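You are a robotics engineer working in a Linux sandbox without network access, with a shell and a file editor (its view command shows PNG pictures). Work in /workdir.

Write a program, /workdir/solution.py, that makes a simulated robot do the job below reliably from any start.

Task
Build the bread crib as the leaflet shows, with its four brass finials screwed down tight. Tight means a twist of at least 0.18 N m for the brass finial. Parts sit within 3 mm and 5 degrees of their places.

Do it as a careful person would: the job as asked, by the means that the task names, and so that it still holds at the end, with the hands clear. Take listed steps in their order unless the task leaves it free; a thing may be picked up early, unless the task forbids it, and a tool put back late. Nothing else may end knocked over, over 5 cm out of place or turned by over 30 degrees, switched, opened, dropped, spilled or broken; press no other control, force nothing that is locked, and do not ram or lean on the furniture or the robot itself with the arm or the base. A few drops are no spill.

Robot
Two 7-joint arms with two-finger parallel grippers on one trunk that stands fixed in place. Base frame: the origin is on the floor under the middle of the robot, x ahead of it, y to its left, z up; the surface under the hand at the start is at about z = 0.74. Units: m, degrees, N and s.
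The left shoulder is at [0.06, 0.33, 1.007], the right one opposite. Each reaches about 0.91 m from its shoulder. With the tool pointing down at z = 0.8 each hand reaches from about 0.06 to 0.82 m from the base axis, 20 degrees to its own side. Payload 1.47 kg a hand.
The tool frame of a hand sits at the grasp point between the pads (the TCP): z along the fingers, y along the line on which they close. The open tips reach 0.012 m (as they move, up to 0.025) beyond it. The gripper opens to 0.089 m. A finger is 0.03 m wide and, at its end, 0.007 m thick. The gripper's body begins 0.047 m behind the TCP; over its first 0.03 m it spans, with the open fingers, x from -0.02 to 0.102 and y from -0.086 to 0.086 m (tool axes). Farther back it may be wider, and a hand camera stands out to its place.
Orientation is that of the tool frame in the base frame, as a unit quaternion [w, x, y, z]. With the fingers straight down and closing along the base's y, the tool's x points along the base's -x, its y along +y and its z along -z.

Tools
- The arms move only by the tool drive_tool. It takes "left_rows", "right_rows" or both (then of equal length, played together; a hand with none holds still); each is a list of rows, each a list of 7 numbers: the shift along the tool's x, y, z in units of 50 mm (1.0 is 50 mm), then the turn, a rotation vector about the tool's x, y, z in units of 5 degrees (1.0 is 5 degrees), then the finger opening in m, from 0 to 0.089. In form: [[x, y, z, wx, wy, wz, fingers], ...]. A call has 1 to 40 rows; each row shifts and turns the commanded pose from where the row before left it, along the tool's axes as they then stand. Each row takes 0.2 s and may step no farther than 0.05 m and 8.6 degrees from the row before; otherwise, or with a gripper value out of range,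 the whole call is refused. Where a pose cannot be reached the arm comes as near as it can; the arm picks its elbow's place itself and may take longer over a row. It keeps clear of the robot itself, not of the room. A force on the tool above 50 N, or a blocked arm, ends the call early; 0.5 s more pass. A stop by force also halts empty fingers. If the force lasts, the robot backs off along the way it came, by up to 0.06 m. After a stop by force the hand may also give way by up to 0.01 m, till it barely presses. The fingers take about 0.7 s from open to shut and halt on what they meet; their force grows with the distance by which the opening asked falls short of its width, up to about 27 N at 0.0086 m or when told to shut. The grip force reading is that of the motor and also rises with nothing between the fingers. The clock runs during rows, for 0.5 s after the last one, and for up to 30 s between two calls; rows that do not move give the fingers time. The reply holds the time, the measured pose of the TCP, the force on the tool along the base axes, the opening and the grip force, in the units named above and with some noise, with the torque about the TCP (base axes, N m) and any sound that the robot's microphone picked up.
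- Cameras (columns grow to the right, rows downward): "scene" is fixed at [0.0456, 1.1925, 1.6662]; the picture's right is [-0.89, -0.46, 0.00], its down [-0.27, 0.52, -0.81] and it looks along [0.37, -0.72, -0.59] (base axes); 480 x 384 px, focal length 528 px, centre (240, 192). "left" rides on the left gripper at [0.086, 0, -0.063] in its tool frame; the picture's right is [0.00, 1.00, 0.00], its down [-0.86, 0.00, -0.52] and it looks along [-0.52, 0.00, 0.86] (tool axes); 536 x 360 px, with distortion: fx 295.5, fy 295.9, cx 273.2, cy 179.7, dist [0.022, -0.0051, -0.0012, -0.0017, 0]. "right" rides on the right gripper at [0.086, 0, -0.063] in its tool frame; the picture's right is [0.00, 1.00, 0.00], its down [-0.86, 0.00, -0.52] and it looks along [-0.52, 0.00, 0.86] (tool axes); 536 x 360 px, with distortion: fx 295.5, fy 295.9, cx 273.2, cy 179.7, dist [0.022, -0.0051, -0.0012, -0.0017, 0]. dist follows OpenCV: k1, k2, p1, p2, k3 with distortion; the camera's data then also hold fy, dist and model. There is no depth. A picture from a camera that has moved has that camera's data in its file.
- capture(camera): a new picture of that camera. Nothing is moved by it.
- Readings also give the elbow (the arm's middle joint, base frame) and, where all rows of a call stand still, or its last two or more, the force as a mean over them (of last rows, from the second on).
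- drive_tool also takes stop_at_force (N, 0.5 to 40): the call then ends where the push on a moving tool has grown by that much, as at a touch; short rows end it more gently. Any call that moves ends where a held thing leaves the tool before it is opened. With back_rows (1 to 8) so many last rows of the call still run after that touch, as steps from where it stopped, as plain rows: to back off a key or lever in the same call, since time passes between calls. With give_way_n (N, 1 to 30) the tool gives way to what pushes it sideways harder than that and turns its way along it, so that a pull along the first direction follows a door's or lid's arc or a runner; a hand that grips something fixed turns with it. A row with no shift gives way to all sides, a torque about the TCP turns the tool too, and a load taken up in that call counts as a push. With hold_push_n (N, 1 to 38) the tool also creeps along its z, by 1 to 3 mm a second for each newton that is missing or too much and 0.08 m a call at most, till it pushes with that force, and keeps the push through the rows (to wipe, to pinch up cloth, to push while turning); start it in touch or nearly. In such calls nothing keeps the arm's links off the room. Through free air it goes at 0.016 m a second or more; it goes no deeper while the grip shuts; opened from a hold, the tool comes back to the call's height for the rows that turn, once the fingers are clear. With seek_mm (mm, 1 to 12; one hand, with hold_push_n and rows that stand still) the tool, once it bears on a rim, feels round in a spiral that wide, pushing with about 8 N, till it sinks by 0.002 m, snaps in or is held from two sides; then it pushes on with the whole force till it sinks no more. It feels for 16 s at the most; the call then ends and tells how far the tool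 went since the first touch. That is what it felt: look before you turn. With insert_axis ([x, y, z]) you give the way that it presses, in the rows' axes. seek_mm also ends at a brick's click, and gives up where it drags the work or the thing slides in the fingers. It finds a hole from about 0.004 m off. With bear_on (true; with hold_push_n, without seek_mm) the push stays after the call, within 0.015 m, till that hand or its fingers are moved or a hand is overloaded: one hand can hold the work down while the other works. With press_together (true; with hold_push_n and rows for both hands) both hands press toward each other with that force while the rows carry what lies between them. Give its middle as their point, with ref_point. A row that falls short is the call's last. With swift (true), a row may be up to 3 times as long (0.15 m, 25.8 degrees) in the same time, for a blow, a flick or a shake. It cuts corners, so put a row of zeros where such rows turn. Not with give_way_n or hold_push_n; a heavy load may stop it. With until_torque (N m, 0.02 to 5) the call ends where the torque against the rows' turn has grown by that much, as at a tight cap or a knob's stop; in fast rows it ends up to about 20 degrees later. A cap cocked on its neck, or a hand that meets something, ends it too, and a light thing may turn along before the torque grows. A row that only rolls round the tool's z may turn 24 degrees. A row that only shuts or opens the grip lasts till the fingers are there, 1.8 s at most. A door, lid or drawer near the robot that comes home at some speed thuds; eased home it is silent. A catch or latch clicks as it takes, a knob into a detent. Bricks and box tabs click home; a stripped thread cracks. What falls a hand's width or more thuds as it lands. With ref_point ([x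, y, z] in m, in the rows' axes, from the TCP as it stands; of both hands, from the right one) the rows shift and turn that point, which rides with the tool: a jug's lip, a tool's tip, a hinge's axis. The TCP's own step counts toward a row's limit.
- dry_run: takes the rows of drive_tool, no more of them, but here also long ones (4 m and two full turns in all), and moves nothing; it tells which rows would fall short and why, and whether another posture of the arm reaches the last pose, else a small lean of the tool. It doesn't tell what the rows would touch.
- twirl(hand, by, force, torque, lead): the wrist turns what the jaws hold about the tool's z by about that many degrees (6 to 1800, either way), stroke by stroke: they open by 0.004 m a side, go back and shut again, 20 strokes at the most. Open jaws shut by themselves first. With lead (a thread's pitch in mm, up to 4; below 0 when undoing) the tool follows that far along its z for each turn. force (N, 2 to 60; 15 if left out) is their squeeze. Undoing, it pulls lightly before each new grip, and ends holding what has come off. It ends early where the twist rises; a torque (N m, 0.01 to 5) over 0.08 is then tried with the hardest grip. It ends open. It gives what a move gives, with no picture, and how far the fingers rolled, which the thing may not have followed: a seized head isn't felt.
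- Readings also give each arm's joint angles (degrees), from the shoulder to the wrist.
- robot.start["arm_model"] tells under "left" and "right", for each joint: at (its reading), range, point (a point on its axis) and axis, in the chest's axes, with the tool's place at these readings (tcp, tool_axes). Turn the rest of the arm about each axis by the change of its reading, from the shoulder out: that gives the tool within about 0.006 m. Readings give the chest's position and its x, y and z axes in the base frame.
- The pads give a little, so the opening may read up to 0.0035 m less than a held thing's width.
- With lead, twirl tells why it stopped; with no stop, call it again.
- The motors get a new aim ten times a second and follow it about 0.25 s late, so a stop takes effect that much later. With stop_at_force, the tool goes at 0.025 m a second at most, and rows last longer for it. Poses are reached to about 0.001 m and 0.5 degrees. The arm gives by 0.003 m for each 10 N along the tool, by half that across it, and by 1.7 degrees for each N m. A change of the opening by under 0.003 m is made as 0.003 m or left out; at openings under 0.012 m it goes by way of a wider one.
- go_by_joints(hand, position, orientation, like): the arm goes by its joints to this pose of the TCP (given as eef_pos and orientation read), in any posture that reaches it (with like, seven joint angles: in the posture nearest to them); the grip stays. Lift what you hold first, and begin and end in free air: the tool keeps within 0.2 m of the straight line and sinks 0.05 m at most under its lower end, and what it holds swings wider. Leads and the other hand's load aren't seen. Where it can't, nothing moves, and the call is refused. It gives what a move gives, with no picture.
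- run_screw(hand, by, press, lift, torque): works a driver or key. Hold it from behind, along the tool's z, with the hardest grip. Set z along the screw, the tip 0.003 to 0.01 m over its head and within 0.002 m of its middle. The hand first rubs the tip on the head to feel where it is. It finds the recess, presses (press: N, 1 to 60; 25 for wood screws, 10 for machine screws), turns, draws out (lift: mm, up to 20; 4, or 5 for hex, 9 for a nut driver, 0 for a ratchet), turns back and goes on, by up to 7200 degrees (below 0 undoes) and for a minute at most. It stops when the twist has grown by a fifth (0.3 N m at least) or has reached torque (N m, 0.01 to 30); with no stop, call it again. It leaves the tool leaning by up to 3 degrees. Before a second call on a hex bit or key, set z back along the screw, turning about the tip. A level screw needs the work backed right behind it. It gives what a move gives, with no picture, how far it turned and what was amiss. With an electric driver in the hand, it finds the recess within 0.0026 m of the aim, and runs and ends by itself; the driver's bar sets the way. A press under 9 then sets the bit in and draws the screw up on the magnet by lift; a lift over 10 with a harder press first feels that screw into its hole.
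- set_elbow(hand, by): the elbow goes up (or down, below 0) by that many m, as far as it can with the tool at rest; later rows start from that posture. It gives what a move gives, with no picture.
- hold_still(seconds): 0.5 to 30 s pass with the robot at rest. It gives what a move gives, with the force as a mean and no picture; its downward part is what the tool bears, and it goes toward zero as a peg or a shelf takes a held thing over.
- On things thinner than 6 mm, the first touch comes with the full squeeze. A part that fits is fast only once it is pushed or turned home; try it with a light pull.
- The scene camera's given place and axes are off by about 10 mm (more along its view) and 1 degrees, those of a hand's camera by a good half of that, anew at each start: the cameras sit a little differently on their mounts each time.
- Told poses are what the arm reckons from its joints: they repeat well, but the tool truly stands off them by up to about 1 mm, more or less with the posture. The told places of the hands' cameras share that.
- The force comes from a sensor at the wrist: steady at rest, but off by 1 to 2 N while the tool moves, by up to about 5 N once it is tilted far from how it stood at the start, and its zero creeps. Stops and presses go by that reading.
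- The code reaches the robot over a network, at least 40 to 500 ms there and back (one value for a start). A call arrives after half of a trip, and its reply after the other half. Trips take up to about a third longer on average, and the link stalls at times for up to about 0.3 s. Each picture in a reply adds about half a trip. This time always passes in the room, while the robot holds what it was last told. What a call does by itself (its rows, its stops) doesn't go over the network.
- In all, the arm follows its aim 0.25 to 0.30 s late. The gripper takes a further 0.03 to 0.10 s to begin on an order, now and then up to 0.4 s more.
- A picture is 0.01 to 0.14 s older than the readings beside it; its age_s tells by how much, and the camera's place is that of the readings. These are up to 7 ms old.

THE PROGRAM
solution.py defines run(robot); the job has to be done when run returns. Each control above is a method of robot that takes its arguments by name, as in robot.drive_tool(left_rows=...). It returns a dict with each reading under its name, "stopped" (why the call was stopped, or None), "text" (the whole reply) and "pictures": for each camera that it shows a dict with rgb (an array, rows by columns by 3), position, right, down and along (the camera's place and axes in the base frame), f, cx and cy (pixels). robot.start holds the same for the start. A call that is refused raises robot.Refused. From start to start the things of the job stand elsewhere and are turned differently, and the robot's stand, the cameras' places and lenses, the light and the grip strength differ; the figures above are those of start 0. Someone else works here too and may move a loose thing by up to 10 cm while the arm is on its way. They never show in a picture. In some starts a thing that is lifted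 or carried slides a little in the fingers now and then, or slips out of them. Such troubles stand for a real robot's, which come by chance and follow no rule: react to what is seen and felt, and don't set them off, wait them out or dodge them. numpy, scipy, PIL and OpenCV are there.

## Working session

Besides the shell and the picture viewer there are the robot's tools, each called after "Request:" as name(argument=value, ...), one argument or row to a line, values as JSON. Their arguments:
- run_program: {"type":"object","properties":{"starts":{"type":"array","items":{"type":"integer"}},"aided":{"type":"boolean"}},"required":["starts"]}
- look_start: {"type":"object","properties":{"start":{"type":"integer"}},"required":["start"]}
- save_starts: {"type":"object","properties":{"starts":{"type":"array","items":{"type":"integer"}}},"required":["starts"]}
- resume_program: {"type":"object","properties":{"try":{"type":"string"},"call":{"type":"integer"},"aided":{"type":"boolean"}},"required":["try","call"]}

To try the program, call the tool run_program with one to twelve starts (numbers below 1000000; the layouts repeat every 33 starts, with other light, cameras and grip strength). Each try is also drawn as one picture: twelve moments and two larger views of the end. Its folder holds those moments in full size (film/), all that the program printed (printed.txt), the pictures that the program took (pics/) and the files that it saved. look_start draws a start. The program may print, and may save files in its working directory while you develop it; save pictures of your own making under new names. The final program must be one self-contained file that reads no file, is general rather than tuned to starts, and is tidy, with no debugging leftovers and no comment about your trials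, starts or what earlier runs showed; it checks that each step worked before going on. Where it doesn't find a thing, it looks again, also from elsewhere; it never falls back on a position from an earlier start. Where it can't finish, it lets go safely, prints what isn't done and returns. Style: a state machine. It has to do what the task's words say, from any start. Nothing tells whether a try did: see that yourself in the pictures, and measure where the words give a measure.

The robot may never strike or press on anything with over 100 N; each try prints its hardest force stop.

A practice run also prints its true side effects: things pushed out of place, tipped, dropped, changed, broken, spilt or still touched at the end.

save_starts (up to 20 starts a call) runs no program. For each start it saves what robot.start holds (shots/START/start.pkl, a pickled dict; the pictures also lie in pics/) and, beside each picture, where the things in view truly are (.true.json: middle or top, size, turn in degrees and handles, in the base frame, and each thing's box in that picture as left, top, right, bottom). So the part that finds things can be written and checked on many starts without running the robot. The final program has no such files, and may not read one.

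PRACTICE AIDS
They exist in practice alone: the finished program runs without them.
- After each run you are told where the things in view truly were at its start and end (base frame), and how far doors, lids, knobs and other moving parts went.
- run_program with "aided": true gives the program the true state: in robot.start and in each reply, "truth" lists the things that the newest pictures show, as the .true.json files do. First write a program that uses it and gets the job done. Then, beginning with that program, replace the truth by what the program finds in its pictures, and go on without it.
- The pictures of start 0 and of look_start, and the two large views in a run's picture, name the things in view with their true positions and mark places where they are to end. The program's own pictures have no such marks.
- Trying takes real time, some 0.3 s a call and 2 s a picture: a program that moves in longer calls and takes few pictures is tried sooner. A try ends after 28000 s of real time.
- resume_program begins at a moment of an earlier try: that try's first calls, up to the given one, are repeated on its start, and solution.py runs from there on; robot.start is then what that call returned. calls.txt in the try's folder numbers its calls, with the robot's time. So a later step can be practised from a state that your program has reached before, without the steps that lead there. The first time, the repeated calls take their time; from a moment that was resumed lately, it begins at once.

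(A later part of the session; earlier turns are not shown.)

```bash
cd /workdir && cat src/p2_arm.py
```

```text
# ---------------------------------------------------------------- arms

OPEN = 0.089
TOUCH = 6.0                 # the force that ends a careful move
TUG = 2.5                   # a pull that is more than any part weighs
THREAD = 0.001              # how far a finial sinks in a turn
TRAVEL_Z = 0.91             # on the way, nothing that an arm carries hangs lower
SWING_RADIUS = 0.66         # an arm swings no farther out, which keeps it off the leaflet
MAX_TWIST = 152.0
MAX_SWIVEL = 30.0           # of the upper arm; beyond it the elbow is put up again
WRIST_BEHIND, WRIST_ASIDE, WRIST_RANGE = 0.247, 0.076, 0.642
ARM_ROOM = 0.19             # a wrist keeps so far from the other arm's shoulder
UPPER_ARM, FOREARM, FOREARM_KINK = 0.298, 0.351, 12.7
CAMERA_PLACE, CAMERA_RAY = (0.086, 0, -0.063), (-0.4, 0, 0.916)     # the ray passes above the fingers
HAND_CORNERS = np.array([(x, side * y, z) for side in (-1, 1) for x, y, z in [
    (-0.013, 0.025, 0.025), (0.013, 0.025, 0.025), (0.118, 0.024, -0.05), (-0.06, 0.064, -0.078)]])


class Setback(Exception):
    """A step has not worked out."""


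def rows_for(step):
    """Equal rows of drive_tool, without the opening, that make up this step."""
    way, spin = step[:3, 3], rotation_of(step)
    only_rolls = norm(way) < 1e-7 and norm(spin[:2]) < 1e-5
    count = int(np.ceil(max(norm(way) / 0.045, norm(spin) / (23.9 if only_rolls else 8.4), 1e-3)))
    way = np.linalg.solve(sum(turn(*spin * k / count)[:3, :3] for k in range(count)), way)
    return count * [np.r_[way / 0.05, spin / count / 5].round(5).tolist()]


def steps_between(start, end):
    """Polar coordinates from the start, which is left out, to the end, about a row apart."""
    change = end - start
    way = norm([change[0], np.radians(change[1]) * max(start[0], end[0]), change[2]])
    angle = abs(change[1] + change[3]) + norm(change[4:]) + 0.3 * abs(change[1])
    return np.linspace(start, end, int(max(way / 0.035, angle / 7.5) + 1.95))[1:]


class Arm:
    """One arm. It keeps track of the commanded pose, to which all rows refer."""

    def __init__(self, robot, side):
        self.robot, self.side, self.reply = robot, side, robot.start
        model = robot.start["arm_model"][side]
        self.shoulder = np.add(robot.start["chest position"], model["point"][0])
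        self.outward = np.sign(self.shoulder[1])
        self.roll_sign = np.sign(model["axis"][6][2])
        self.aim = self.pose
        self.opening = OPEN
        self.part = None            # what the fingers hold, with its pose in the tool's frame
        self.failures = []          # poses at which something went wrong
        self.idle_force = 0.0       # the upward force that the wrist last read in free air
        self.camera_error = np.zeros(6)
        self.table_colour = None

    def reading(self, name):
        return self.reply[f"{self.side}_{name}"]

    @property
    def pose(self):
        w, x, y, z = self.reading("orientation")
        pose = shift(*self.reading("eef_pos"))
        pose[:3, :3] = Rotation.from_quat([x, y, z, w]).as_matrix()
        return pose

    @property
    def width(self):
        return self.reading("grip_width")

    def polar(self, pose):
        """Radius, azimuth, height, twist and lean (sideways, outward) of a tool pose, seen from the shoulder."""
        offset = pose[:3, 3] - self.shoulder
        azimuth = heading(offset)
        local = turn(z=-azimuth) @ pose
        along = local[:3, 2]
        tilt = np.degrees(np.arctan2(norm(along[:2]), -along[2]))
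        outward, sideways = tilt * along[:2] / max(norm(along[:2]), 1e-9)
        twist = heading((turn(-sideways, outward) @ local)[:3, 0])
        return np.array([norm(offset[:2]), azimuth, pose[2, 3], twist, sideways, outward])

    def at(self, radius, azimuth, height, twist=0.0, sideways=0.0, outward=0.0):
        """The tool pose with these polar coordinates. With no twist the camera is on the far side."""
        return (shift(*self.shoulder[:2], height) @ turn(z=azimuth) @ shift(radius)
                @ turn(sideways, -outward) @ turn(z=twist) @ FINGERS_DOWN)

    def slack(self, pose):
        """How much farther the arm could stretch at this pose."""
        offset = pose[:3, 3] - WRIST_BEHIND * pose[:3, 2] - self.shoulder
        along = offset @ pose[:3, 2]
        return WRIST_RANGE - np.hypot(along, norm(offset - along * pose[:3, 2]) - WRIST_ASIDE)

    def wrist_roll(self, pose):
        """About the angle of the last joint at this pose, with the elbow up."""
        offset = pose[:3, 3] - WRIST_BEHIND * pose[:3, 2] - self.shoulder
        wrist = norm(offset[:2]) - WRIST_ASIDE, offset[2]
        cosine = (FOREARM ** 2 + norm(wrist) ** 2 - UPPER_ARM ** 2) / (2 * FOREARM * norm(wrist))
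        droop = np.degrees(np.arccos(min(cosine, 1))) + FOREARM_KINK - heading(wrist)
        return heading((turn(z=heading(offset)) @ turn(y=droop))[:3, 0] @ pose[:3, :3])

    def reaches(self, pose):
        if self.slack(pose) < 0 or norm(apply(pose, -WRIST_BEHIND * UP)[:2] - self.shoulder[:2] * (1, -1)) < ARM_ROOM:
            return False
        (radius, _, _, twist), roll = self.polar(pose)[:4], self.wrist_roll(pose)
        return radius > 0.25 and max(abs(twist), abs(roll)) < MAX_TWIST and abs(roll - twist) < 70

    def drawn_in(self, polar):
        """The pose of these polar coordinates, brought as far toward the shoulder as the reach demands."""
        polar = np.array(polar)
        while (slack := self.slack(self.at(*polar))) < -1e-4 and polar[0] > 0.3:
            polar[0] += slack
        return self.at(*polar)

    def raised(self, polar):
        """These polar coordinates, so high that the hand and its part clear all that stands on the table."""
        corners = np.vstack([HAND_CORNERS, *([self.part.corners()] if self.part else [])])
        lack = TRAVEL_Z - apply(self.at(*polar), corners)[:, 2].min()
        return polar + max(lack, 0) * np.eye(6)[2]

    def drive(self, poses, **options):
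        """Goes through the poses, with one row each where that is enough. Returns whether a touch ended it."""
        rows = [[*row, float(self.opening)] for start, end in zip([self.aim, *poses], poses)
                for row in rows_for(invert(start) @ end)]
        for first in range(0, len(rows), 40):
            self.reply = self.robot.drive_tool(**{f"{self.side}_rows": rows[first:first + 40]}, **options)
            if stopped := self.reply["stopped"]:
                self.aim = self.pose
                if "asked" not in stopped:
                    raise Setback(stopped)
                return True
        self.aim = poses[-1]
        return False

    def travel(self, target, exact=True):
        """Rises, goes over everything on arcs about the shoulder, and comes to rest at or above the target."""
        here = self.polar(self.aim)
        here[3] += 360 * round((self.roll_sign * self.reading("joint angles")[6] - here[3]) / 360)
        start, end = self.raised(here), self.raised(self.polar(target))
        corners = [start, end]
        if abs(end[1] - start[1]) > 4 or abs(end[3] - start[3]) > 15:
            corners[1:1] = [np.r_[min(corner[0], SWING_RADIUS), corner[1:]] for corner in corners]
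        path = [*steps_between(here, start), start]
        for one, two in zip(corners, corners[1:]):
            path += map(self.raised, steps_between(one, two))
        self.drive([self.drawn_in(polar) for polar in path + [end, end]])
        if abs(self.reading("joint angles")[2]) > MAX_SWIVEL:
            self.reply = self.robot.set_elbow(hand=self.side, by=0.3)
        self.idle_force = self.reading("force")[2]
        error = invert(self.aim) @ self.pose
        share = 1.0 if norm(error[:3, 3]) > 0.0015 or norm(rotation_of(error)) > 0.8 else 0.25
        self.aim = self.aim @ nudge(share * np.r_[error[:3, 3], rotation_of(error)])
        if exact:
            self.check_arrival(error)

    def check_arrival(self, error):
        if norm(error[:3, 3]) > 0.01 or norm(rotation_of(error)) > 5:
            raise Setback(f"the {self.side} arm fell short of a pose")

    def height_over(self, target):
        return self.pose[2, 3] - target[2, 3]

    def lower(self, target, *stages, force=TOUCH):
        """Comes down on the target in stages of (height over it, step). Returns whether a touch ended it."""
        def above(height):
            return self.drawn_in(self.polar(shift(z=height) @ target))

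        heights = [self.aim[2, 3] - target[2, 3]]
        for height, step in stages:
            heights += [*np.linspace(heights[-1], height, int(np.ceil(abs(heights[-1] - height) / step)) + 1)[1:]]
        touched = self.drive([above(height) for height in heights + heights[-1:]], stop_at_force=force)
        if touched:
            self.aim = above(self.height_over(target))
        else:
            self.check_arrival(invert(self.aim) @ self.pose)
        return touched

    def seek(self):
        """Feels round for the hole that the part bears beside, and pushes it in."""
        self.reply = self.robot.drive_tool(**{f"{self.side}_rows": 3 * [7 * [0]]}, hold_push_n=8, seek_mm=3,
                                           insert_axis=(-self.aim[2, :3]).tolist())
        self.aim = self.pose

    def set_fingers(self, opening):
        self.opening = opening
        self.drive([self.aim])

    def holds(self, width):
        return abs(self.width - width) < 0.0035

    def held_down(self, height):
        """Tries to lift what the fingers hold by this height. If it does not come, the hand goes back."""
        start = self.aim
        self.drive([shift(z=height * share) @ start for share in (0.25, 0.5, 0.75, 1, 1, 1, 1)])
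        if self.reading("force")[2] > self.idle_force - TUG:
            return False
        self.drive([shift(z=height * share) @ start for share in (0.75, 0.5, 0.25, 0)])
        return True

    def twirl_off(self):
        """Lets the wrist turn what the fingers hold up its thread. Returns whether it has come off."""
        self.reply = self.robot.twirl(hand=self.side, by=-1800, force=60, lead=-1000 * THREAD)
        off = "come off" in (self.reply["stopped"] or "")
        self.aim, self.opening = self.pose, 0 if off else self.width
        return off

    def look(self):
        return View(self, self.robot.capture(camera=self.side)["pictures"][self.side])

    def look_at(self, point, twist, outward):
        """Takes a picture of a point from above, with this twist and lean of the hand."""
        tool = self.at(*self.polar(shift(*point))[:2], max(0.98, point[2] + 0.17), twist, outward=outward)
        eye, ray = apply(tool, CAMERA_PLACE), tool[:3, :3] @ CAMERA_RAY
        polar = self.polar(shift(*point - eye - ray * (point[2] - eye[2]) / ray[2]) @ tool)
        self.travel(self.at(np.clip(polar[0], 0.3, 0.72), *polar[1:]), exact=False)
        return self.look()
```

```bash
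cd /workdir && cat src/p5_plan.py
```

```text
# ---------------------------------------------------------------- planning

PAD = 0.013                 # the point between the pads that is put on a part, beyond the TCP
BY_THE_TIPS = 0.0065        # so far off its axis a finial is held that is to be laid on its side
STROKE_START = 145.0        # the twist at which a screwing stroke begins
MAX_TILT = 62.0
PITCHES = (0, 10, -10, 20, -20, 30, -30, 38, 45, -45, 60, -60)
ROLLS = (0, 6, -6, 12, -12, 17, -17, 22, -22)       # beyond 20 the upper finger only just catches a rail
YAWS = [turn(z=yaw) for yaw in range(0, 360, 10)]


def hand_boxes(opening):
    """Boxes round one half of the hand, as (from x, to x, from y, to y, to z). They run on backward without end."""
    gap, tip = opening / 2, tip_reach(opening)
    return np.array([(-0.013, 0.013, gap, gap + 0.007, tip), (-0.016, 0.016, gap, gap + 0.012, tip - 0.011),
                     (-0.018, 0.018, gap, gap + 0.030, -0.020), (-0.020, 0.020, gap, max(0.064, gap + 0.042), -0.035),
                     (-0.020, 0.020, gap, 0.066 + gap / 2, -0.042), (-0.035, 0.035, 0, 0.056, -0.047),
                     (0.0, 0.118, 0, 0.024, -0.050), (-0.060, 0.0, 0, 0.040, -0.078),
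                     (-0.065, 0.065, 0, 0.065, -0.135)])


def lowest(tool, opening):
    """The height of the lowest corner of each of the hand's boxes."""
    boxes, (across, along, ahead) = hand_boxes(opening), tool[2, :3]
    return tool[2, 3] + (across * boxes[:, :2]).min(axis=1) - abs(along) * boxes[:, 3] + ahead * boxes[:, 4]


def clearance(tool, opening, points):
    """The gap between the hand and the nearest of these points, up to 0.02."""
    x, y, z = apply(invert(tool), points).T
    near = (x > -0.085) & (x < 0.14) & (np.abs(y) < 0.11) & (z < 0.045)
    x, y, z = x[near, None], np.abs(y[near, None]), z[near, None]
    x0, x1, y0, y1, z1 = hand_boxes(opening).T
    return np.maximum.reduce([x0 - x, x - x1, y0 - y, y - y1, z - z1]).min(initial=0.02)


def tilt_of(tool):
    return 180 - lean_of(tool)


@dataclass(eq=False)
class Move:
    """A pose of the hand at a part, with the opening that has room there, and how awkward it is."""
    cost: float
    arm: Arm
    tool: np.ndarray
    opening: float
    hold: np.ndarray                # the part's pose in the tool's frame
    goal: tuple = None              # the host and the seat that the part is put in


def rate(arm, tool, width, points, floor=TABLE_Z):
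    """The cost of a pose and the best opening round this width, or None if it is out of reach or has no room."""
    if tilt_of(tool) > MAX_TILT or not arm.reaches(tool) or not arm.reaches(shift(z=0.03) @ tool):
        return None
    options = []
    for opening in (width + 0.020, width + 0.009) if width else (0,):
        heights = lowest(tool, opening) - floor
        room = min(clearance(tool, opening, points), heights[5:].min() - 0.006) if heights.min() > -0.0001 else 0
        if room > 0.0015:
            options.append((3 * max(0, 1 - room / 0.009) ** 2 + max(0, 1 - room / 0.02), opening))
        if room > 0.006:
            break
    if not options:
        return None
    cost, opening = min(options)
    cost += sum(4 * np.exp(-(norm(tool[:3, 3] - pose[:3, 3]) / 0.02) ** 2 - (angle_between(tool, pose) / 30) ** 2)
                for pose in arm.failures)
    return cost + tilt_of(tool) / 15 + max(0, 1 - arm.slack(tool) / 0.01) / 2 + (arm.polar(tool)[3] / 250) ** 2, opening


def grip_frames(part):
    """Frames for the pads on a part, with y across it and z upward: (cost, frames that hold it alike, rolls)."""
    kind, pose = part.kind, part.pose
    if abs(pose[2, kind.long_axis]) > 0.8:
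        frame = pose if kind.round else pose @ turn(y=90)
        groups = [YAWS] if kind.round else [[yaw] for yaw in YAWS[::9]]
        if kind is FINIAL and frame[2, 2] < 0:
            groups += [[yaw @ shift(offset) for yaw in YAWS] for offset in (-BY_THE_TIPS, BY_THE_TIPS)]
        frame = frame @ turn(x=180 * (frame[2, 2] < 0)) @ shift(z=kind.grip)
        return [(0, [frame @ yaw for yaw in group], (0,)) for group in groups]
    frame = (shift(*pose[:3, 3]) @ pointing(pose[:3, 2]) if kind.round
             else min((pose @ turn(x=roll) for roll in range(0, 360, 90)), key=lean_of))
    return [(abs(offset) * (0 if kind.round else 50), [frame @ shift(offset) @ turn(z=yaw)], ROLLS)
            for offset in np.union1d(kind.offsets, np.negative(kind.offsets)) for yaw in (0, 180)]


def on_part(frame, pitch, width, floor, under):
    """The tool pose with the pads at this frame, raised along its z where the fingertips would meet the floor,
    or stand out beyond the part's underside."""
    grip = turn(y=pitch) @ FINGERS_DOWN @ shift(z=-PAD)
    lack = floor + (0.0005 if abs(frame[2, 1]) > 0.05 else 0.0025) - lowest(frame @ grip, width + 0.009)[:2].min()
    return frame @ shift(z=max(lack / frame[2, 2], under + 0.001 - lowest(grip, width + 0.009)[:2].min(), 0)) @ grip


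def surroundings(part, points):
    """The height that a part rests at, and what a hand that comes straight down to it has to keep clear of."""
    floor = max(TABLE_Z, part.corners()[:, 2].min())
    points = points[norm(points[:, :2] - part.pose[:2, 3]) < 0.35]
    points = np.vstack([points - depth * UP for depth in (0, 0.025, 0.05, 0.075)])
    return floor, points[points[:, 2] > floor + 0.003]


def picks(arms, part, points):
    """The best pose of each arm for each way to hold this part, cheapest first."""
    floor, points = surroundings(part, points)
    moves = []
    for (cost, frames, rolls), pitch in itertools.product(grip_frames(part), PITCHES):
        framed = Thing(part.kind, invert(frames[0]) @ part.pose)
        width, under = framed.width, framed.corners()[:, 2].min()
        hold = invert(on_part(frames[0], pitch, width, floor, under)) @ part.pose
        options = {arm: [] for arm in arms}
        for frame, roll in itertools.product(frames, rolls if abs(pitch) <= 20 else (0,)):
            frame = frame @ turn(x=roll)
            tool = on_part(frame, pitch, width, floor, under)
            if part.kind.round and lowest(invert(frame) @ tool, width)[0] > -0.003:
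                continue
            for arm in arms:
                if rated := rate(arm, tool, width, points, floor):
                    extra = abs(pitch) / 30 + abs(roll) / (8 if abs(roll) < 20 else 2)
                    options[arm].append(Move(cost + extra + rated[0], arm, tool, rated[1], hold))
        moves += [min(found, key=lambda move: move.cost) for found in options.values() if found]
    return sorted(moves, key=lambda move: move.cost)


def pushes(arms, part, along, length, points):
    """Yields the poses from which the shut fingertips can push a part so far in this direction."""
    skin, middle = part.skin(), part.pose[:3, 3]
    floor, points = surroundings(part, points)
    lane = skin[np.abs(np.cross(skin - middle, along)[:, 2]) < 0.008]
    rear = lane[(lane @ along).argmin()]
    start = shift(*middle + along * ((rear - middle) @ along - 0.018)) @ turn(z=heading(along))
    swept = np.vstack([points - along * gone for gone in np.arange(0, length + 0.001, 0.01)] + [skin])
    swept = swept[np.unique(np.round(swept / 0.004), axis=0, return_index=True)[1]]
    for yaw, pitch, roll in itertools.product(YAWS[::9], (0, 20, -20, 38, -38, 52, -52), (0, 15, -15, 30, -30)):
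        tool = start @ yaw @ turn(roll, pitch) @ FINGERS_DOWN @ shift(z=-tip_reach(0))
        tool = shift(z=max(floor + 0.002, rear[2] - 0.012) - lowest(tool, 0)[0]) @ tool
        for arm in arms:
            if arm.reaches(shift(*along * length) @ tool) and (rated := rate(arm, tool, 0, swept, floor)):
                yield Move(rated[0], arm, tool, 0, invert(tool) @ part.pose)


def way_out(arms, part, points):
    """The best (move, way) that pushes a hemmed-in part to where it can be picked, or None."""
    solid, skin, options = KDTree(points[points[:, 2] > part.corners()[:, 2].min() + 0.003]), part.skin(), []
    least = min(solid.query(skin)[0].min() - 0.001, 0.004)
    for side, slant in itertools.product(range(0, 360, 90), (0, 10, -10, 22, -22)):
        along = turn(z=heading(part.pose[:3, part.kind.long_axis]) + side + slant)[:3, 0]
        for length in (0.03, 0.05, 0.08, 0.12):
            moved = Thing(part.kind, shift(*along * length) @ part.pose)
            path = skin + along * np.arange(0.005, length + 0.001, 0.005)[:, None, None]
            if solid.query(path)[0].min() < least or not (moves := list(pushes(arms, part, along, length, points))):
                break
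            move, then = min(moves, key=lambda move: move.cost), picks(arms, moved, np.vstack([moved.skin(), points]))
            options.append((move.cost + (then[0].cost if then else 20) + 20 * length + abs(slant) / 15,
                            move, along * length))
    return min(options, key=lambda option: option[0])[1:] if options else None


def alike(kind, pose):
    """The poses in which a part sits as well as in this one."""
    turns = np.array(YAWS if kind.round else YAWS[::18])
    return pose @ (np.vstack([turns, turns @ turn(x=180)]) if kind.two_ended else turns)


def put(arm, hold, goals, points):
    """The best pose of this arm to put what it holds in one of these (host, seat), or None."""
    options = []
    for host, seat in goals:
        place, in_crib, width = host.pose @ seat.pose, host.kind is BASE, Thing(seat.kind, hold).width
        tools = alike(seat.kind, place) @ invert(hold)
        for tool in tools[tools[:, 2, 2] < -np.cos(np.radians(MAX_TILT))]:
            if not arm.reaches(shift(z=seat.entry + 0.012) @ tool):
                continue
            if in_crib and seat.kind is FINIAL and (tilt_of(tool) > 3 or arm.polar(tool)[3] < STROKE_START - 12):
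                continue
            if rated := rate(arm, tool, width, points):
                cost = seat.cost + rated[0] - 0.3 * place[0, 3]
                if in_crib:
                    outward = (place - host.pose)[:2, 3]
                    cost += 0.3 * (1 - tool[:2, 0] @ outward / norm(outward))
                    cost += 40 * abs(hold[0, 3]) * (seat.kind in RAILS)
                options.append(Move(cost, arm, tool, rated[1], hold, (host, seat)))
    return min(options, key=lambda move: move.cost, default=None)


def skin_of(things):
    return np.vstack([thing.skin() for thing in things])


def plan(arms, parts, goals, things):
    """The cheapest (cost, part, pick) that brings one of the parts to one of the goals in one go."""
    best, puts = (np.inf, None, None), {}
    if not goals:
        return best
    choices = [(pick, part) for part in parts for pick in picks(arms, part, skin_of({*things, part}))]
    for pick, part in sorted(choices, key=lambda choice: choice[0].cost):
        if pick.cost + min(seat.cost for _, seat in goals) > best[0] - 0.3:
            break
        tilt = pick.hold[:3, part.kind.long_axis] if part.kind.round else pick.hold[:3, :3].ravel()
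        way = pick.arm, *tilt.round(1), *pick.hold[:3, 3].round(3)
        if way not in puts:
            puts[way] = put(pick.arm, pick.hold, goals, skin_of(thing for thing in things if thing is not part))
        if puts[way] and pick.cost + puts[way].cost < best[0]:
            best = pick.cost + puts[way].cost, part, pick
    return best


def free_places(kind, rest, things):
    """Poses for a part that rests in this way at a few roomy spots of the table, those between the arms first."""
    taken = KDTree(skin_of(things)[:, :2])
    spots = np.array(list(itertools.product(np.arange(0.32, 0.68, 0.02), np.arange(-0.44, 0.45, 0.02))))
    upright, places = abs(rest[2, 2]) > 0.999, []
    for yaw in (0,) if kind.round and upright else range(0, 180 if upright or kind.two_ended else 360, 45):
        footprint = Thing(kind, turn(z=yaw) @ rest).skin()[::5, :2]
        room = taken.query(spots[:, None] + footprint)[0].min(axis=1)
        merit = np.minimum(room, 0.08) - 0.1 * norm(spots - (0.48, 0))
        merit[room < 0.025] = -np.inf
        for _ in range(5 if kind.round and upright else 3):
            if merit.max() > -np.inf:
                spot = spots[merit.argmax()]
                places.append(kind.resting(*spot, turn(z=yaw) @ rest))
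                merit[norm(spots - spot) < 0.15] = -np.inf
    return places
```

```bash
cd /workdir && cat src/p4_view.py
```

```text
# ---------------------------------------------------------------- pictures

# For each material, in units of the table's colour: its usual colour, and its ranges of warmth, greenness and light.
COLOURS = np.array([(1, 1, 1), (0.35, 0.35, 0.35), (1.9, 1.45, 0.9), (0.95, 0.7, 0.45), (1.7, 1.5, 1.1),
                    (1.3, 1.05, 0.45), (1.35, 0.85, 0.25), (1.1, 1.2, 0.87), (1.8, 1.7, 1.5)])
RANGES = {BLACK: [(-0.4, 0.3), (-0.2, 0.2), (-9.0, -0.85)],
          OAK: [(0.58, 1.10), (-0.005, 0.06), (-0.5, 2.0)],
          WALNUT: [(0.40, 0.95), (-0.10, -0.022), (-1.2, 0.3)],
          ASH: [(0.28, 0.52), (0.0, 0.065), (-0.1, 2.0)],
          BRASS: [(0.40, 3.00), (0.075, 0.70), (-1.6, 2.0)],
          COPPER: [(1.00, 2.50), (0.02, 0.35), (-1.0, 0.4)],
          GREEN: [(0.08, 0.40), (0.10, 0.25), (-0.8, 1.0)],
          PAPER: [(0.08, 0.50), (-0.03, 0.04), (0.2, 2.0)]}
FRINGES = np.array([0.12, 0.025, 0.25])
CONTRAST = np.eye(3) - 0.8 / 3
BORDER = 7


def leverage(frame, points, pulls):
    """How six small changes of a frame move its points along the pulls."""
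    points, pulls = apply(invert(frame), points), pulls @ frame[:3, :3]
    return np.hstack([pulls, np.radians(np.cross(points, pulls))])


class View:
    """A picture of a hand camera, freed of distortion."""

    def __init__(self, arm, picture):
        self.arm, self.tool = arm, arm.pose
        self.fingers = fingers(self.tool, arm.width)
        self.held = [Thing(arm.part.kind, self.tool @ arm.part.pose)] if arm.part else []
        self.lens = np.array([[picture["f"], 0, picture["cx"] - 0.5],
                              [0, picture["fy"], picture["cy"] - 0.5], [0, 0, 1]])
        self.told = shift(*picture["position"])
        self.told[:3, :3] = Rotation.from_matrix(np.transpose([picture[axis] for axis in (
            "right", "down", "along")])).as_matrix()
        self.rgb = cv2.undistort(cv2.GaussianBlur(picture["rgb"].astype(np.float32), (0, 0), 0.6),
                                 self.lens, np.asarray(picture["dist"]))

    @property
    def camera(self):
        return self.told @ nudge(self.arm.camera_error)

    @cached_property
    def likeness(self):
        """For each material a picture of how well the pixels fit it, from 0 to 1."""
        red, green, blue = cv2.split(np.log(cv2.GaussianBlur(self.rgb, (0, 0), 0.7) / self.arm.table_colour + 0.03))
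        features = [red - blue, green - red + 0.38 * (red - blue), green]
        maps = np.zeros((len(COLOURS), *red.shape), np.float16)
        for material, ranges in RANGES.items():
            misfit = [np.maximum(low - value, value - high) / fringe
                      for value, (low, high), fringe in zip(features, ranges, FRINGES)]
            maps[material] = np.clip(1 - np.max(misfit, axis=0), 0, 1)
        return maps

    def uncovered(self, bodies):
        """A picture that is 1 where neither these bodies nor the fingers are in the way."""
        mask = np.zeros(self.rgb.shape[:2], np.uint8)
        for piece, pose in bodies:
            corners = self.project(apply(pose, piece.corners))
            if corners.min() > -1e4:
                cv2.fillConvexPoly(mask, cv2.convexHull(np.round(corners).astype(np.int32)), 1)
        free = (1 - cv2.dilate(mask, np.ones((3, 3)))) * (1 - self.likeness[BLACK])
        return np.pad(free[BORDER:-BORDER, BORDER:-BORDER].astype(np.float32), BORDER)

    def project(self, points):
        """The pixels of these points; those behind the camera land far outside."""
        seen = apply(invert(self.camera), points) @ self.lens.T
        return np.where(seen[..., 2:] > 0.01, seen[..., :2] / np.maximum(seen[..., 2:], 0.01), -1e4)

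    def shows(self, pixels):
        return np.all((pixels > BORDER) & (pixels < np.array(self.rgb.shape[1::-1]) - BORDER), axis=-1)

    def cast(self, pixels, things):
        """For each pixel the depth and the number of the first body there, and the materials by these numbers."""
        camera = self.camera
        rays = np.c_[pixels, np.ones(len(pixels))] @ np.linalg.inv(self.lens).T @ camera[:3, :3].T
        bodies = [body for thing in dict.fromkeys(things + self.held + self.fingers) for body in thing.bodies()]
        depth, hit = np.full(len(pixels), np.inf), np.full(len(pixels), -1)
        for number, (piece, pose) in enumerate(bodies):
            corners = self.project(apply(pose, piece.box))
            near = np.flatnonzero(np.all((pixels >= corners.min(axis=0)) & (pixels <= corners.max(axis=0)), axis=1)
                                  | (corners.min() <= -1e4))
            if len(near):
                entry = piece.entry(apply(invert(pose), camera[:3, 3]), rays[near] @ pose[:3, :3])
                first = entry < depth[near]
                depth[near[first]], hit[near[first]] = entry[first], number
        return depth, hit, np.array([piece.material for piece, _ in bodies] + [TABLE])

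    def outline(self, thing, others):
        """The visible outline of a thing: points, pulls in pixels a metre, pixels, outward ways, both materials."""
        camera = self.camera
        points, normals, owners = [], [], []
        for number, (piece, pose) in enumerate(thing.bodies()):
            on, out, rim = piece.contour(apply(invert(pose), camera[:3, 3]))
            points.append(apply(pose, on))
            normals.append(out @ pose[:3, :3].T)
            owners.append(np.c_[np.full(len(on), number), rim])
        points, normals, (owners, rims) = np.vstack(points), np.vstack(normals), np.vstack(owners).T
        pixels = self.project(points)
        points, normals, owners, rims, pixels = (
            values[self.shows(pixels)] for values in (points, normals, owners, rims, pixels))
        depths = apply(invert(camera), points)[:, 2]
        normals /= norm(normals @ camera[:3, :2])[:, None]
        across = normals @ camera[:3, :2]
        behind, hits, materials = self.cast(np.vstack([pixels - 0.7 * across, pixels + 2.5 * across]), [thing, *others])
        inside, outside = hits.reshape(2, -1)
        beyond = np.where(rims, BLACK, materials[outside])
        good = (inside == owners) & (beyond != materials[owners]) & np.where(
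            rims, outside == owners, behind[len(points):] > depths - 0.002)
        return (points[good], (normals * self.lens[0, 0] / depths[:, None])[good], pixels[good], across[good],
                materials[owners][good], beyond[good])

    def edges(self, thing, others, reach):
        """The outline's points and pulls, and how many pixels farther out the picture has each edge (or NaN)."""
        points, pulls, pixels, across, inner, outer = self.outline(thing, others)
        if not len(points):
            return points, pulls, np.zeros(0)
        offsets = np.arange(-reach - 4, reach + 5)
        grid = (pixels[:, None] + offsets[:, None] * across[:, None]).astype(np.float32)
        colours = cv2.remap(self.rgb, grid[..., 0], grid[..., 1], cv2.INTER_LINEAR) / self.arm.table_colour
        shiny = (inner == BRASS) & (outer == TABLE)             # here only the hue counts, because of highlights
        colours[shiny] /= colours[shiny].mean(axis=2, keepdims=True) + 0.05
        steps = COLOURS[inner] - COLOURS[outer]
        probes = steps @ CONTRAST
        level = np.einsum("nkc,nc->nk", colours, probes / np.sum(probes * steps, axis=1, keepdims=True))
        fall = np.where(self.shows(grid[:, 3:-3]), level[:, 2:-4] - level[:, 4:-2], 0)
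        before, peak, after = fall[:, :-2], fall[:, 1:-1], fall[:, 2:]
        merit = np.sqrt(np.clip(peak, 0, 0.5)) * np.exp(-0.5 * (offsets[4:-4] / reach) ** 2)
        columns, lines = np.clip(np.round(grid).astype(int), 0, np.array(self.rgb.shape[1::-1]) - 1).transpose(2, 0, 1)
        like = self.likeness[inner[:, None], lines, columns]
        within = np.max([like[:, k:k + 2 * reach + 1] for k in range(3)], axis=0)
        merit *= (peak >= before) & (peak > after) & (peak > 0.1) & (within > 0.1)
        merit *= 0.5 + within - 0.7 * like[:, 8:]
        best = np.arange(len(points)), merit.argmax(axis=1)
        fine = (after - before)[best] / np.maximum(2 * (2 * peak - before - after)[best], 1e-6)
        return points, pulls, np.where(merit[best] > 0, offsets[4:-4][best[1]] + fine, np.nan)

    def bore_vote(self, finial, others):
        """1 if the bore in a finial's foot shows as a dark spot, -1 if it should and does not, else 0."""
        spots = apply(finial.pose, np.vstack([-0.0125 * UP, 0.007 * RING - 0.014 * UP]))
        pixels, ray = self.project(spots), spots[0] - self.camera[:3, 3]
        if ray @ finial.pose[:3, 2] < 0.5 * norm(ray) or self.cast(pixels[:1], [finial, *others])[1][0] != 0:
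            return 0
        light = map_coordinates(self.rgb.sum(axis=2), pixels.T[::-1], order=1)
        return np.sign(0.55 * np.median(light[1:]) - light[0])


def fit(thing, views, others, play, frame=None, reaches=(10, 5, 3, 3), camera_play=None, unseen=0.0):
    """Moves a thing so that its outline lies on the edges in the views. Returns the share of it that does,
    in the direction in which the least of it does; a direction in which the views show none counts as unseen.

    The play says how far the thing may be off, as six small changes of the frame. With a camera play, the
    cameras' places on the hands are corrected too.
    """
    frame = shift(*thing.pose[:3, 3]) if frame is None else frame
    start = invert(frame) @ thing.pose
    arms = list(dict.fromkeys(view.arm for view in views)) if camera_play else []
    stiffness = np.diag(np.concatenate([play, *len(arms) * [camera_play]]) ** -2.0)
    change = np.concatenate([np.zeros(6), *(arm.camera_error for arm in arms)])
    for reach in reaches:
        rows, gaps = [], []
        for view in views:
            points, pulls, gap = view.edges(thing, others, reach)
            rows.append(np.hstack([leverage(frame @ nudge(change[:6]), points, pulls)]
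                                  + [leverage(view.camera, points, -pulls) * (arm is view.arm) for arm in arms]))
            gaps.append(gap)
        rows, gaps, step = np.vstack(rows), np.nan_to_num(np.concatenate(gaps), nan=1e3), np.zeros_like(change)
        for scale in np.geomspace(reach / 2, reach / 5, 6):
            weighted = rows.T / (1 + ((gaps - rows @ step) / scale) ** 2) ** 2 / (2 * scale) ** 2
            step = np.linalg.solve(weighted @ rows + stiffness, weighted @ gaps - stiffness @ change)
        change = change + step
        thing.pose = frame @ nudge(change[:6]) @ start
        for arm, error in zip(arms, change[6:].reshape(-1, 6)):
            arm.camera_error = error
    ways = rows[:, :2] / norm(rows[:, :3])[:, None]
    met = ways[np.abs(gaps - rows @ step) < 1.3]
    shares = np.linalg.solve(ways.T @ ways + np.eye(2), met.T @ met + unseen * np.eye(2))
    return float(np.linalg.eigvals(shares).real.min())


# ---------------------------------------------------------------- searching the table

CELL = 0.003
MAP_CORNER, MAP_SHAPE = np.array([0.14, -0.78, TABLE_Z + CELL]), (300, 520)
AXES = np.array([(turn(z=yaw) @ turn(y=-rise))[:3, 0] for rise in range(0, 91, 6)
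                 for yaw in np.arange(0, 360 if rise else 180, 5 / max(np.cos(np.radians(rise)), 0.01))])
ON_TABLE = (0.006, 0.006, 0.0002, 0.2, 0.2, 6.0)
LEVEL = (0.006, 0.006, 0.006, 0.2, 0.2, 12.0)
ANYHOW = (0.006, 0.006, 0.006, 12.0, 12.0, 12.0)


def table_colour(views):
    """The table's colour to this camera: that of the bluer half of what lies before the robot."""
    spots = [(x, y, TABLE_Z) for x in np.arange(0.35, 0.8, 0.01) for y in np.arange(-0.42, 0.42, 0.01)]
    colours = []
    for view in views:
        pixels = view.project(spots)
        pixels = pixels[view.shows(pixels) & (pixels[:, 1] < 0.6 * len(view.rgb))].astype(int)
        colours.append(view.rgb[pixels[:, 1], pixels[:, 0]])
    colours = np.vstack(colours) + 1
    warmth = colours[:, 0] / colours[:, 2]
    return np.median(colours[warmth < np.percentile(warmth, 65)], axis=0)


def plan_views(views, known, material, heights, doubt):
    """For each height a map of how much the views show this material there, apart from the known things.

    The doubt counts like so many more views that do not show it.
    """
    slabs = [kind.pieces[0] for kind in (BASE, RACK) if kind.material != material]
    bodies = [(piece, pose) for thing in known for piece, pose in thing.bodies() if piece not in slabs]
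    sums = np.zeros((len(heights), *MAP_SHAPE, 2), np.float32)
    for view in views:
        mask = view.uncovered(bodies)
        picture, lens = np.dstack([view.likeness[material] * mask, mask]), view.lens @ invert(view.camera)[:3]
        for layer, height in zip(sums, heights):
            warp = lens @ [[0, CELL, MAP_CORNER[0]], [CELL, 0, MAP_CORNER[1]], [0, 0, height], [0, 0, 1]]
            layer += cv2.warpPerspective(picture, warp, MAP_SHAPE[::-1], flags=cv2.INTER_LINEAR | cv2.WARP_INVERSE_MAP)
    return sums[..., 0] / (sums[..., 1] + doubt)


def stamp(corners):
    """A filter that answers to this footprint with nothing of its kind around it."""
    half = int(np.abs(corners[:, :2]).max() / CELL) + 6
    inside = np.zeros((2 * half + 1, 2 * half + 1), np.uint8)
    cv2.fillConvexPoly(inside, cv2.convexHull(np.int32(16 * (corners[:, 1::-1] / CELL + half))), 1, shift=4)
    around = cv2.dilate(inside, np.ones((9, 9))) - cv2.dilate(inside, np.ones((3, 3)))
    return np.float32(inside / inside.sum() - around / around.sum())


def guesses(kind, count, views, known):
    """The likeliest poses of things that stand upright on the table, by colour and footprint."""
    corners = apply(kind.resting(0, 0, np.eye(4)), kind.corners)
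    corners = corners[corners[:, 2] < TABLE_Z + 0.13]
    heights = np.arange(TABLE_Z + 0.001 + 0.7 * np.ptp(corners[:, 2]), TABLE_Z, -0.03)
    evidence = plan_views(views, known, kind.material, heights, doubt=0.2).mean(axis=0)
    steps = 1 if kind.round else int(np.clip(200 * kind.size.max(), 6, 45))
    yaws = np.linspace(-kind.yaw_range, kind.yaw_range, steps, endpoint=False)
    scores = np.array([cv2.filter2D(evidence, -1, stamp(apply(turn(z=yaw), corners)), borderType=cv2.BORDER_REPLICATE)
                       for yaw in yaws])
    best = scores.max(axis=0)
    peaks = np.argwhere((best == cv2.dilate(best, np.ones((15, 15)))) & (best > 0.2))
    peaks = sorted(peaks, key=lambda peak: -best[tuple(peak)])[:count]
    return [kind.resting(*MAP_CORNER[:2] + CELL * peak, turn(z=yaws[scores[:, peak[0], peak[1]].argmax()]))
            for peak in peaks]


def find(kind, count, views, known, least=0.45):
    """Up to so many things of a kind that stand upright on the table, apart from the known things."""
    things = [Thing(kind, pose) for pose in guesses(kind, count + 2, views, known)]
    shares = {thing: fit(thing, views, known, ON_TABLE, reaches=(6, 4, 3)) for thing in things}
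    found = []
    for thing in sorted(things, key=shares.get, reverse=True):
        if shares[thing] > least and not any(thing.overlaps(other) for other in found + known):
            found.append(thing)
    return found[:count]


def sightings(kind, views, known):
    """Yields the middle and the axis of what looks like a part that lies or leans anyhow, the likeliest first."""
    heights = MAP_CORNER[2] + CELL * np.arange(52)
    evidence = gaussian_filter(plan_views(views, known, kind.material, heights, doubt=1.0), kind.width / 5 / CELL)
    evidence = evidence.transpose(1, 2, 0)
    cells = np.argwhere(evidence > max(0.15, 0.4 * evidence.max()))
    cells = cells[::len(cells) // 5000 + 1]
    line = np.linspace(-0.45, 0.45, 11)[:, None] * kind.size[kind.long_axis] / CELL
    scores = np.array([map_coordinates(evidence, (cells[:, None] + line * axis).T, order=0).mean(axis=0)
                       for axis in AXES])
    while scores.max(initial=0) > 0.15:
        axis, cell = np.unravel_index(scores.argmax(), scores.shape)
        yield MAP_CORNER + CELL * cells[cell], AXES[axis]
        scores[:, CELL * norm(cells - cells[cell]) < 0.06] = 0


def levelled(kind, turned):
    """The nearest turn in which a part rests on a level top, if there is one near."""
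    if kind.round and abs(turned[2, 2]) < 0.7:
        level = pointing(turned[:3, 2] * (1, 1, 0)) @ turn(y=90)
        return level if abs(turned[2, 2]) < 0.15 else None
    axis = np.abs(turned[2, :3]).argmax()
    lean = np.cross(turned[:3, axis] * np.sign(turned[2, axis]), UP)
    return turn(*np.degrees(np.arcsin(lean))) @ turned if norm(lean) < 0.25 else None


def identify(kind, middle, axis, views, known):
    """The part that fits a sighting best, and the share of its outline that the views bear out."""
    def rated(part, play):
        share = fit(part, views, known, play, reaches=(5, 3, 3))
        share -= 40 * max(TABLE_Z - 0.002 - part.corners()[:, 2].min(), 0)
        return share + (0.08 * sum(view.bore_vote(part, known) for view in views) if kind is FINIAL else 0)

    if kind is FINIAL:
        turns = [np.eye(4), turn(x=180)] + [turn(z=yaw) @ turn(y=90) for yaw in range(0, 360, 45)]
    else:
        turns = [pointing(axis) @ turn(y=90)] if kind.round else [
            pointing(axis) @ turn(x=roll) for roll in range(0, 360, 45)]
    shares = {}
    for turned in turns:
        part = Thing(kind, shift(*middle) @ turned)
        fit(part, views, known, ANYHOW, reaches=(14, 10, 6))
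        shares[part] = rated(part, ANYHOW)
    part = max(shares, key=shares.get)
    if (level := levelled(kind, shift(*-part.pose[:3, 3]) @ part.pose)) is not None:
        part = Thing(kind, shift(*part.pose[:3, 3]) @ level)
        fit(part, views, known, LEVEL, reaches=(5, 3))
        gap = min(part.corners()[:, 2].min() - TABLE_Z - np.array([0, BASE.size[2]]), key=abs)
        part.pose = shift(z=-gap * (abs(gap) < 0.003)) @ part.pose
        shares[part] = rated(part, ON_TABLE) + 0.08
    return max(shares.items(), key=lambda entry: entry[1])
```

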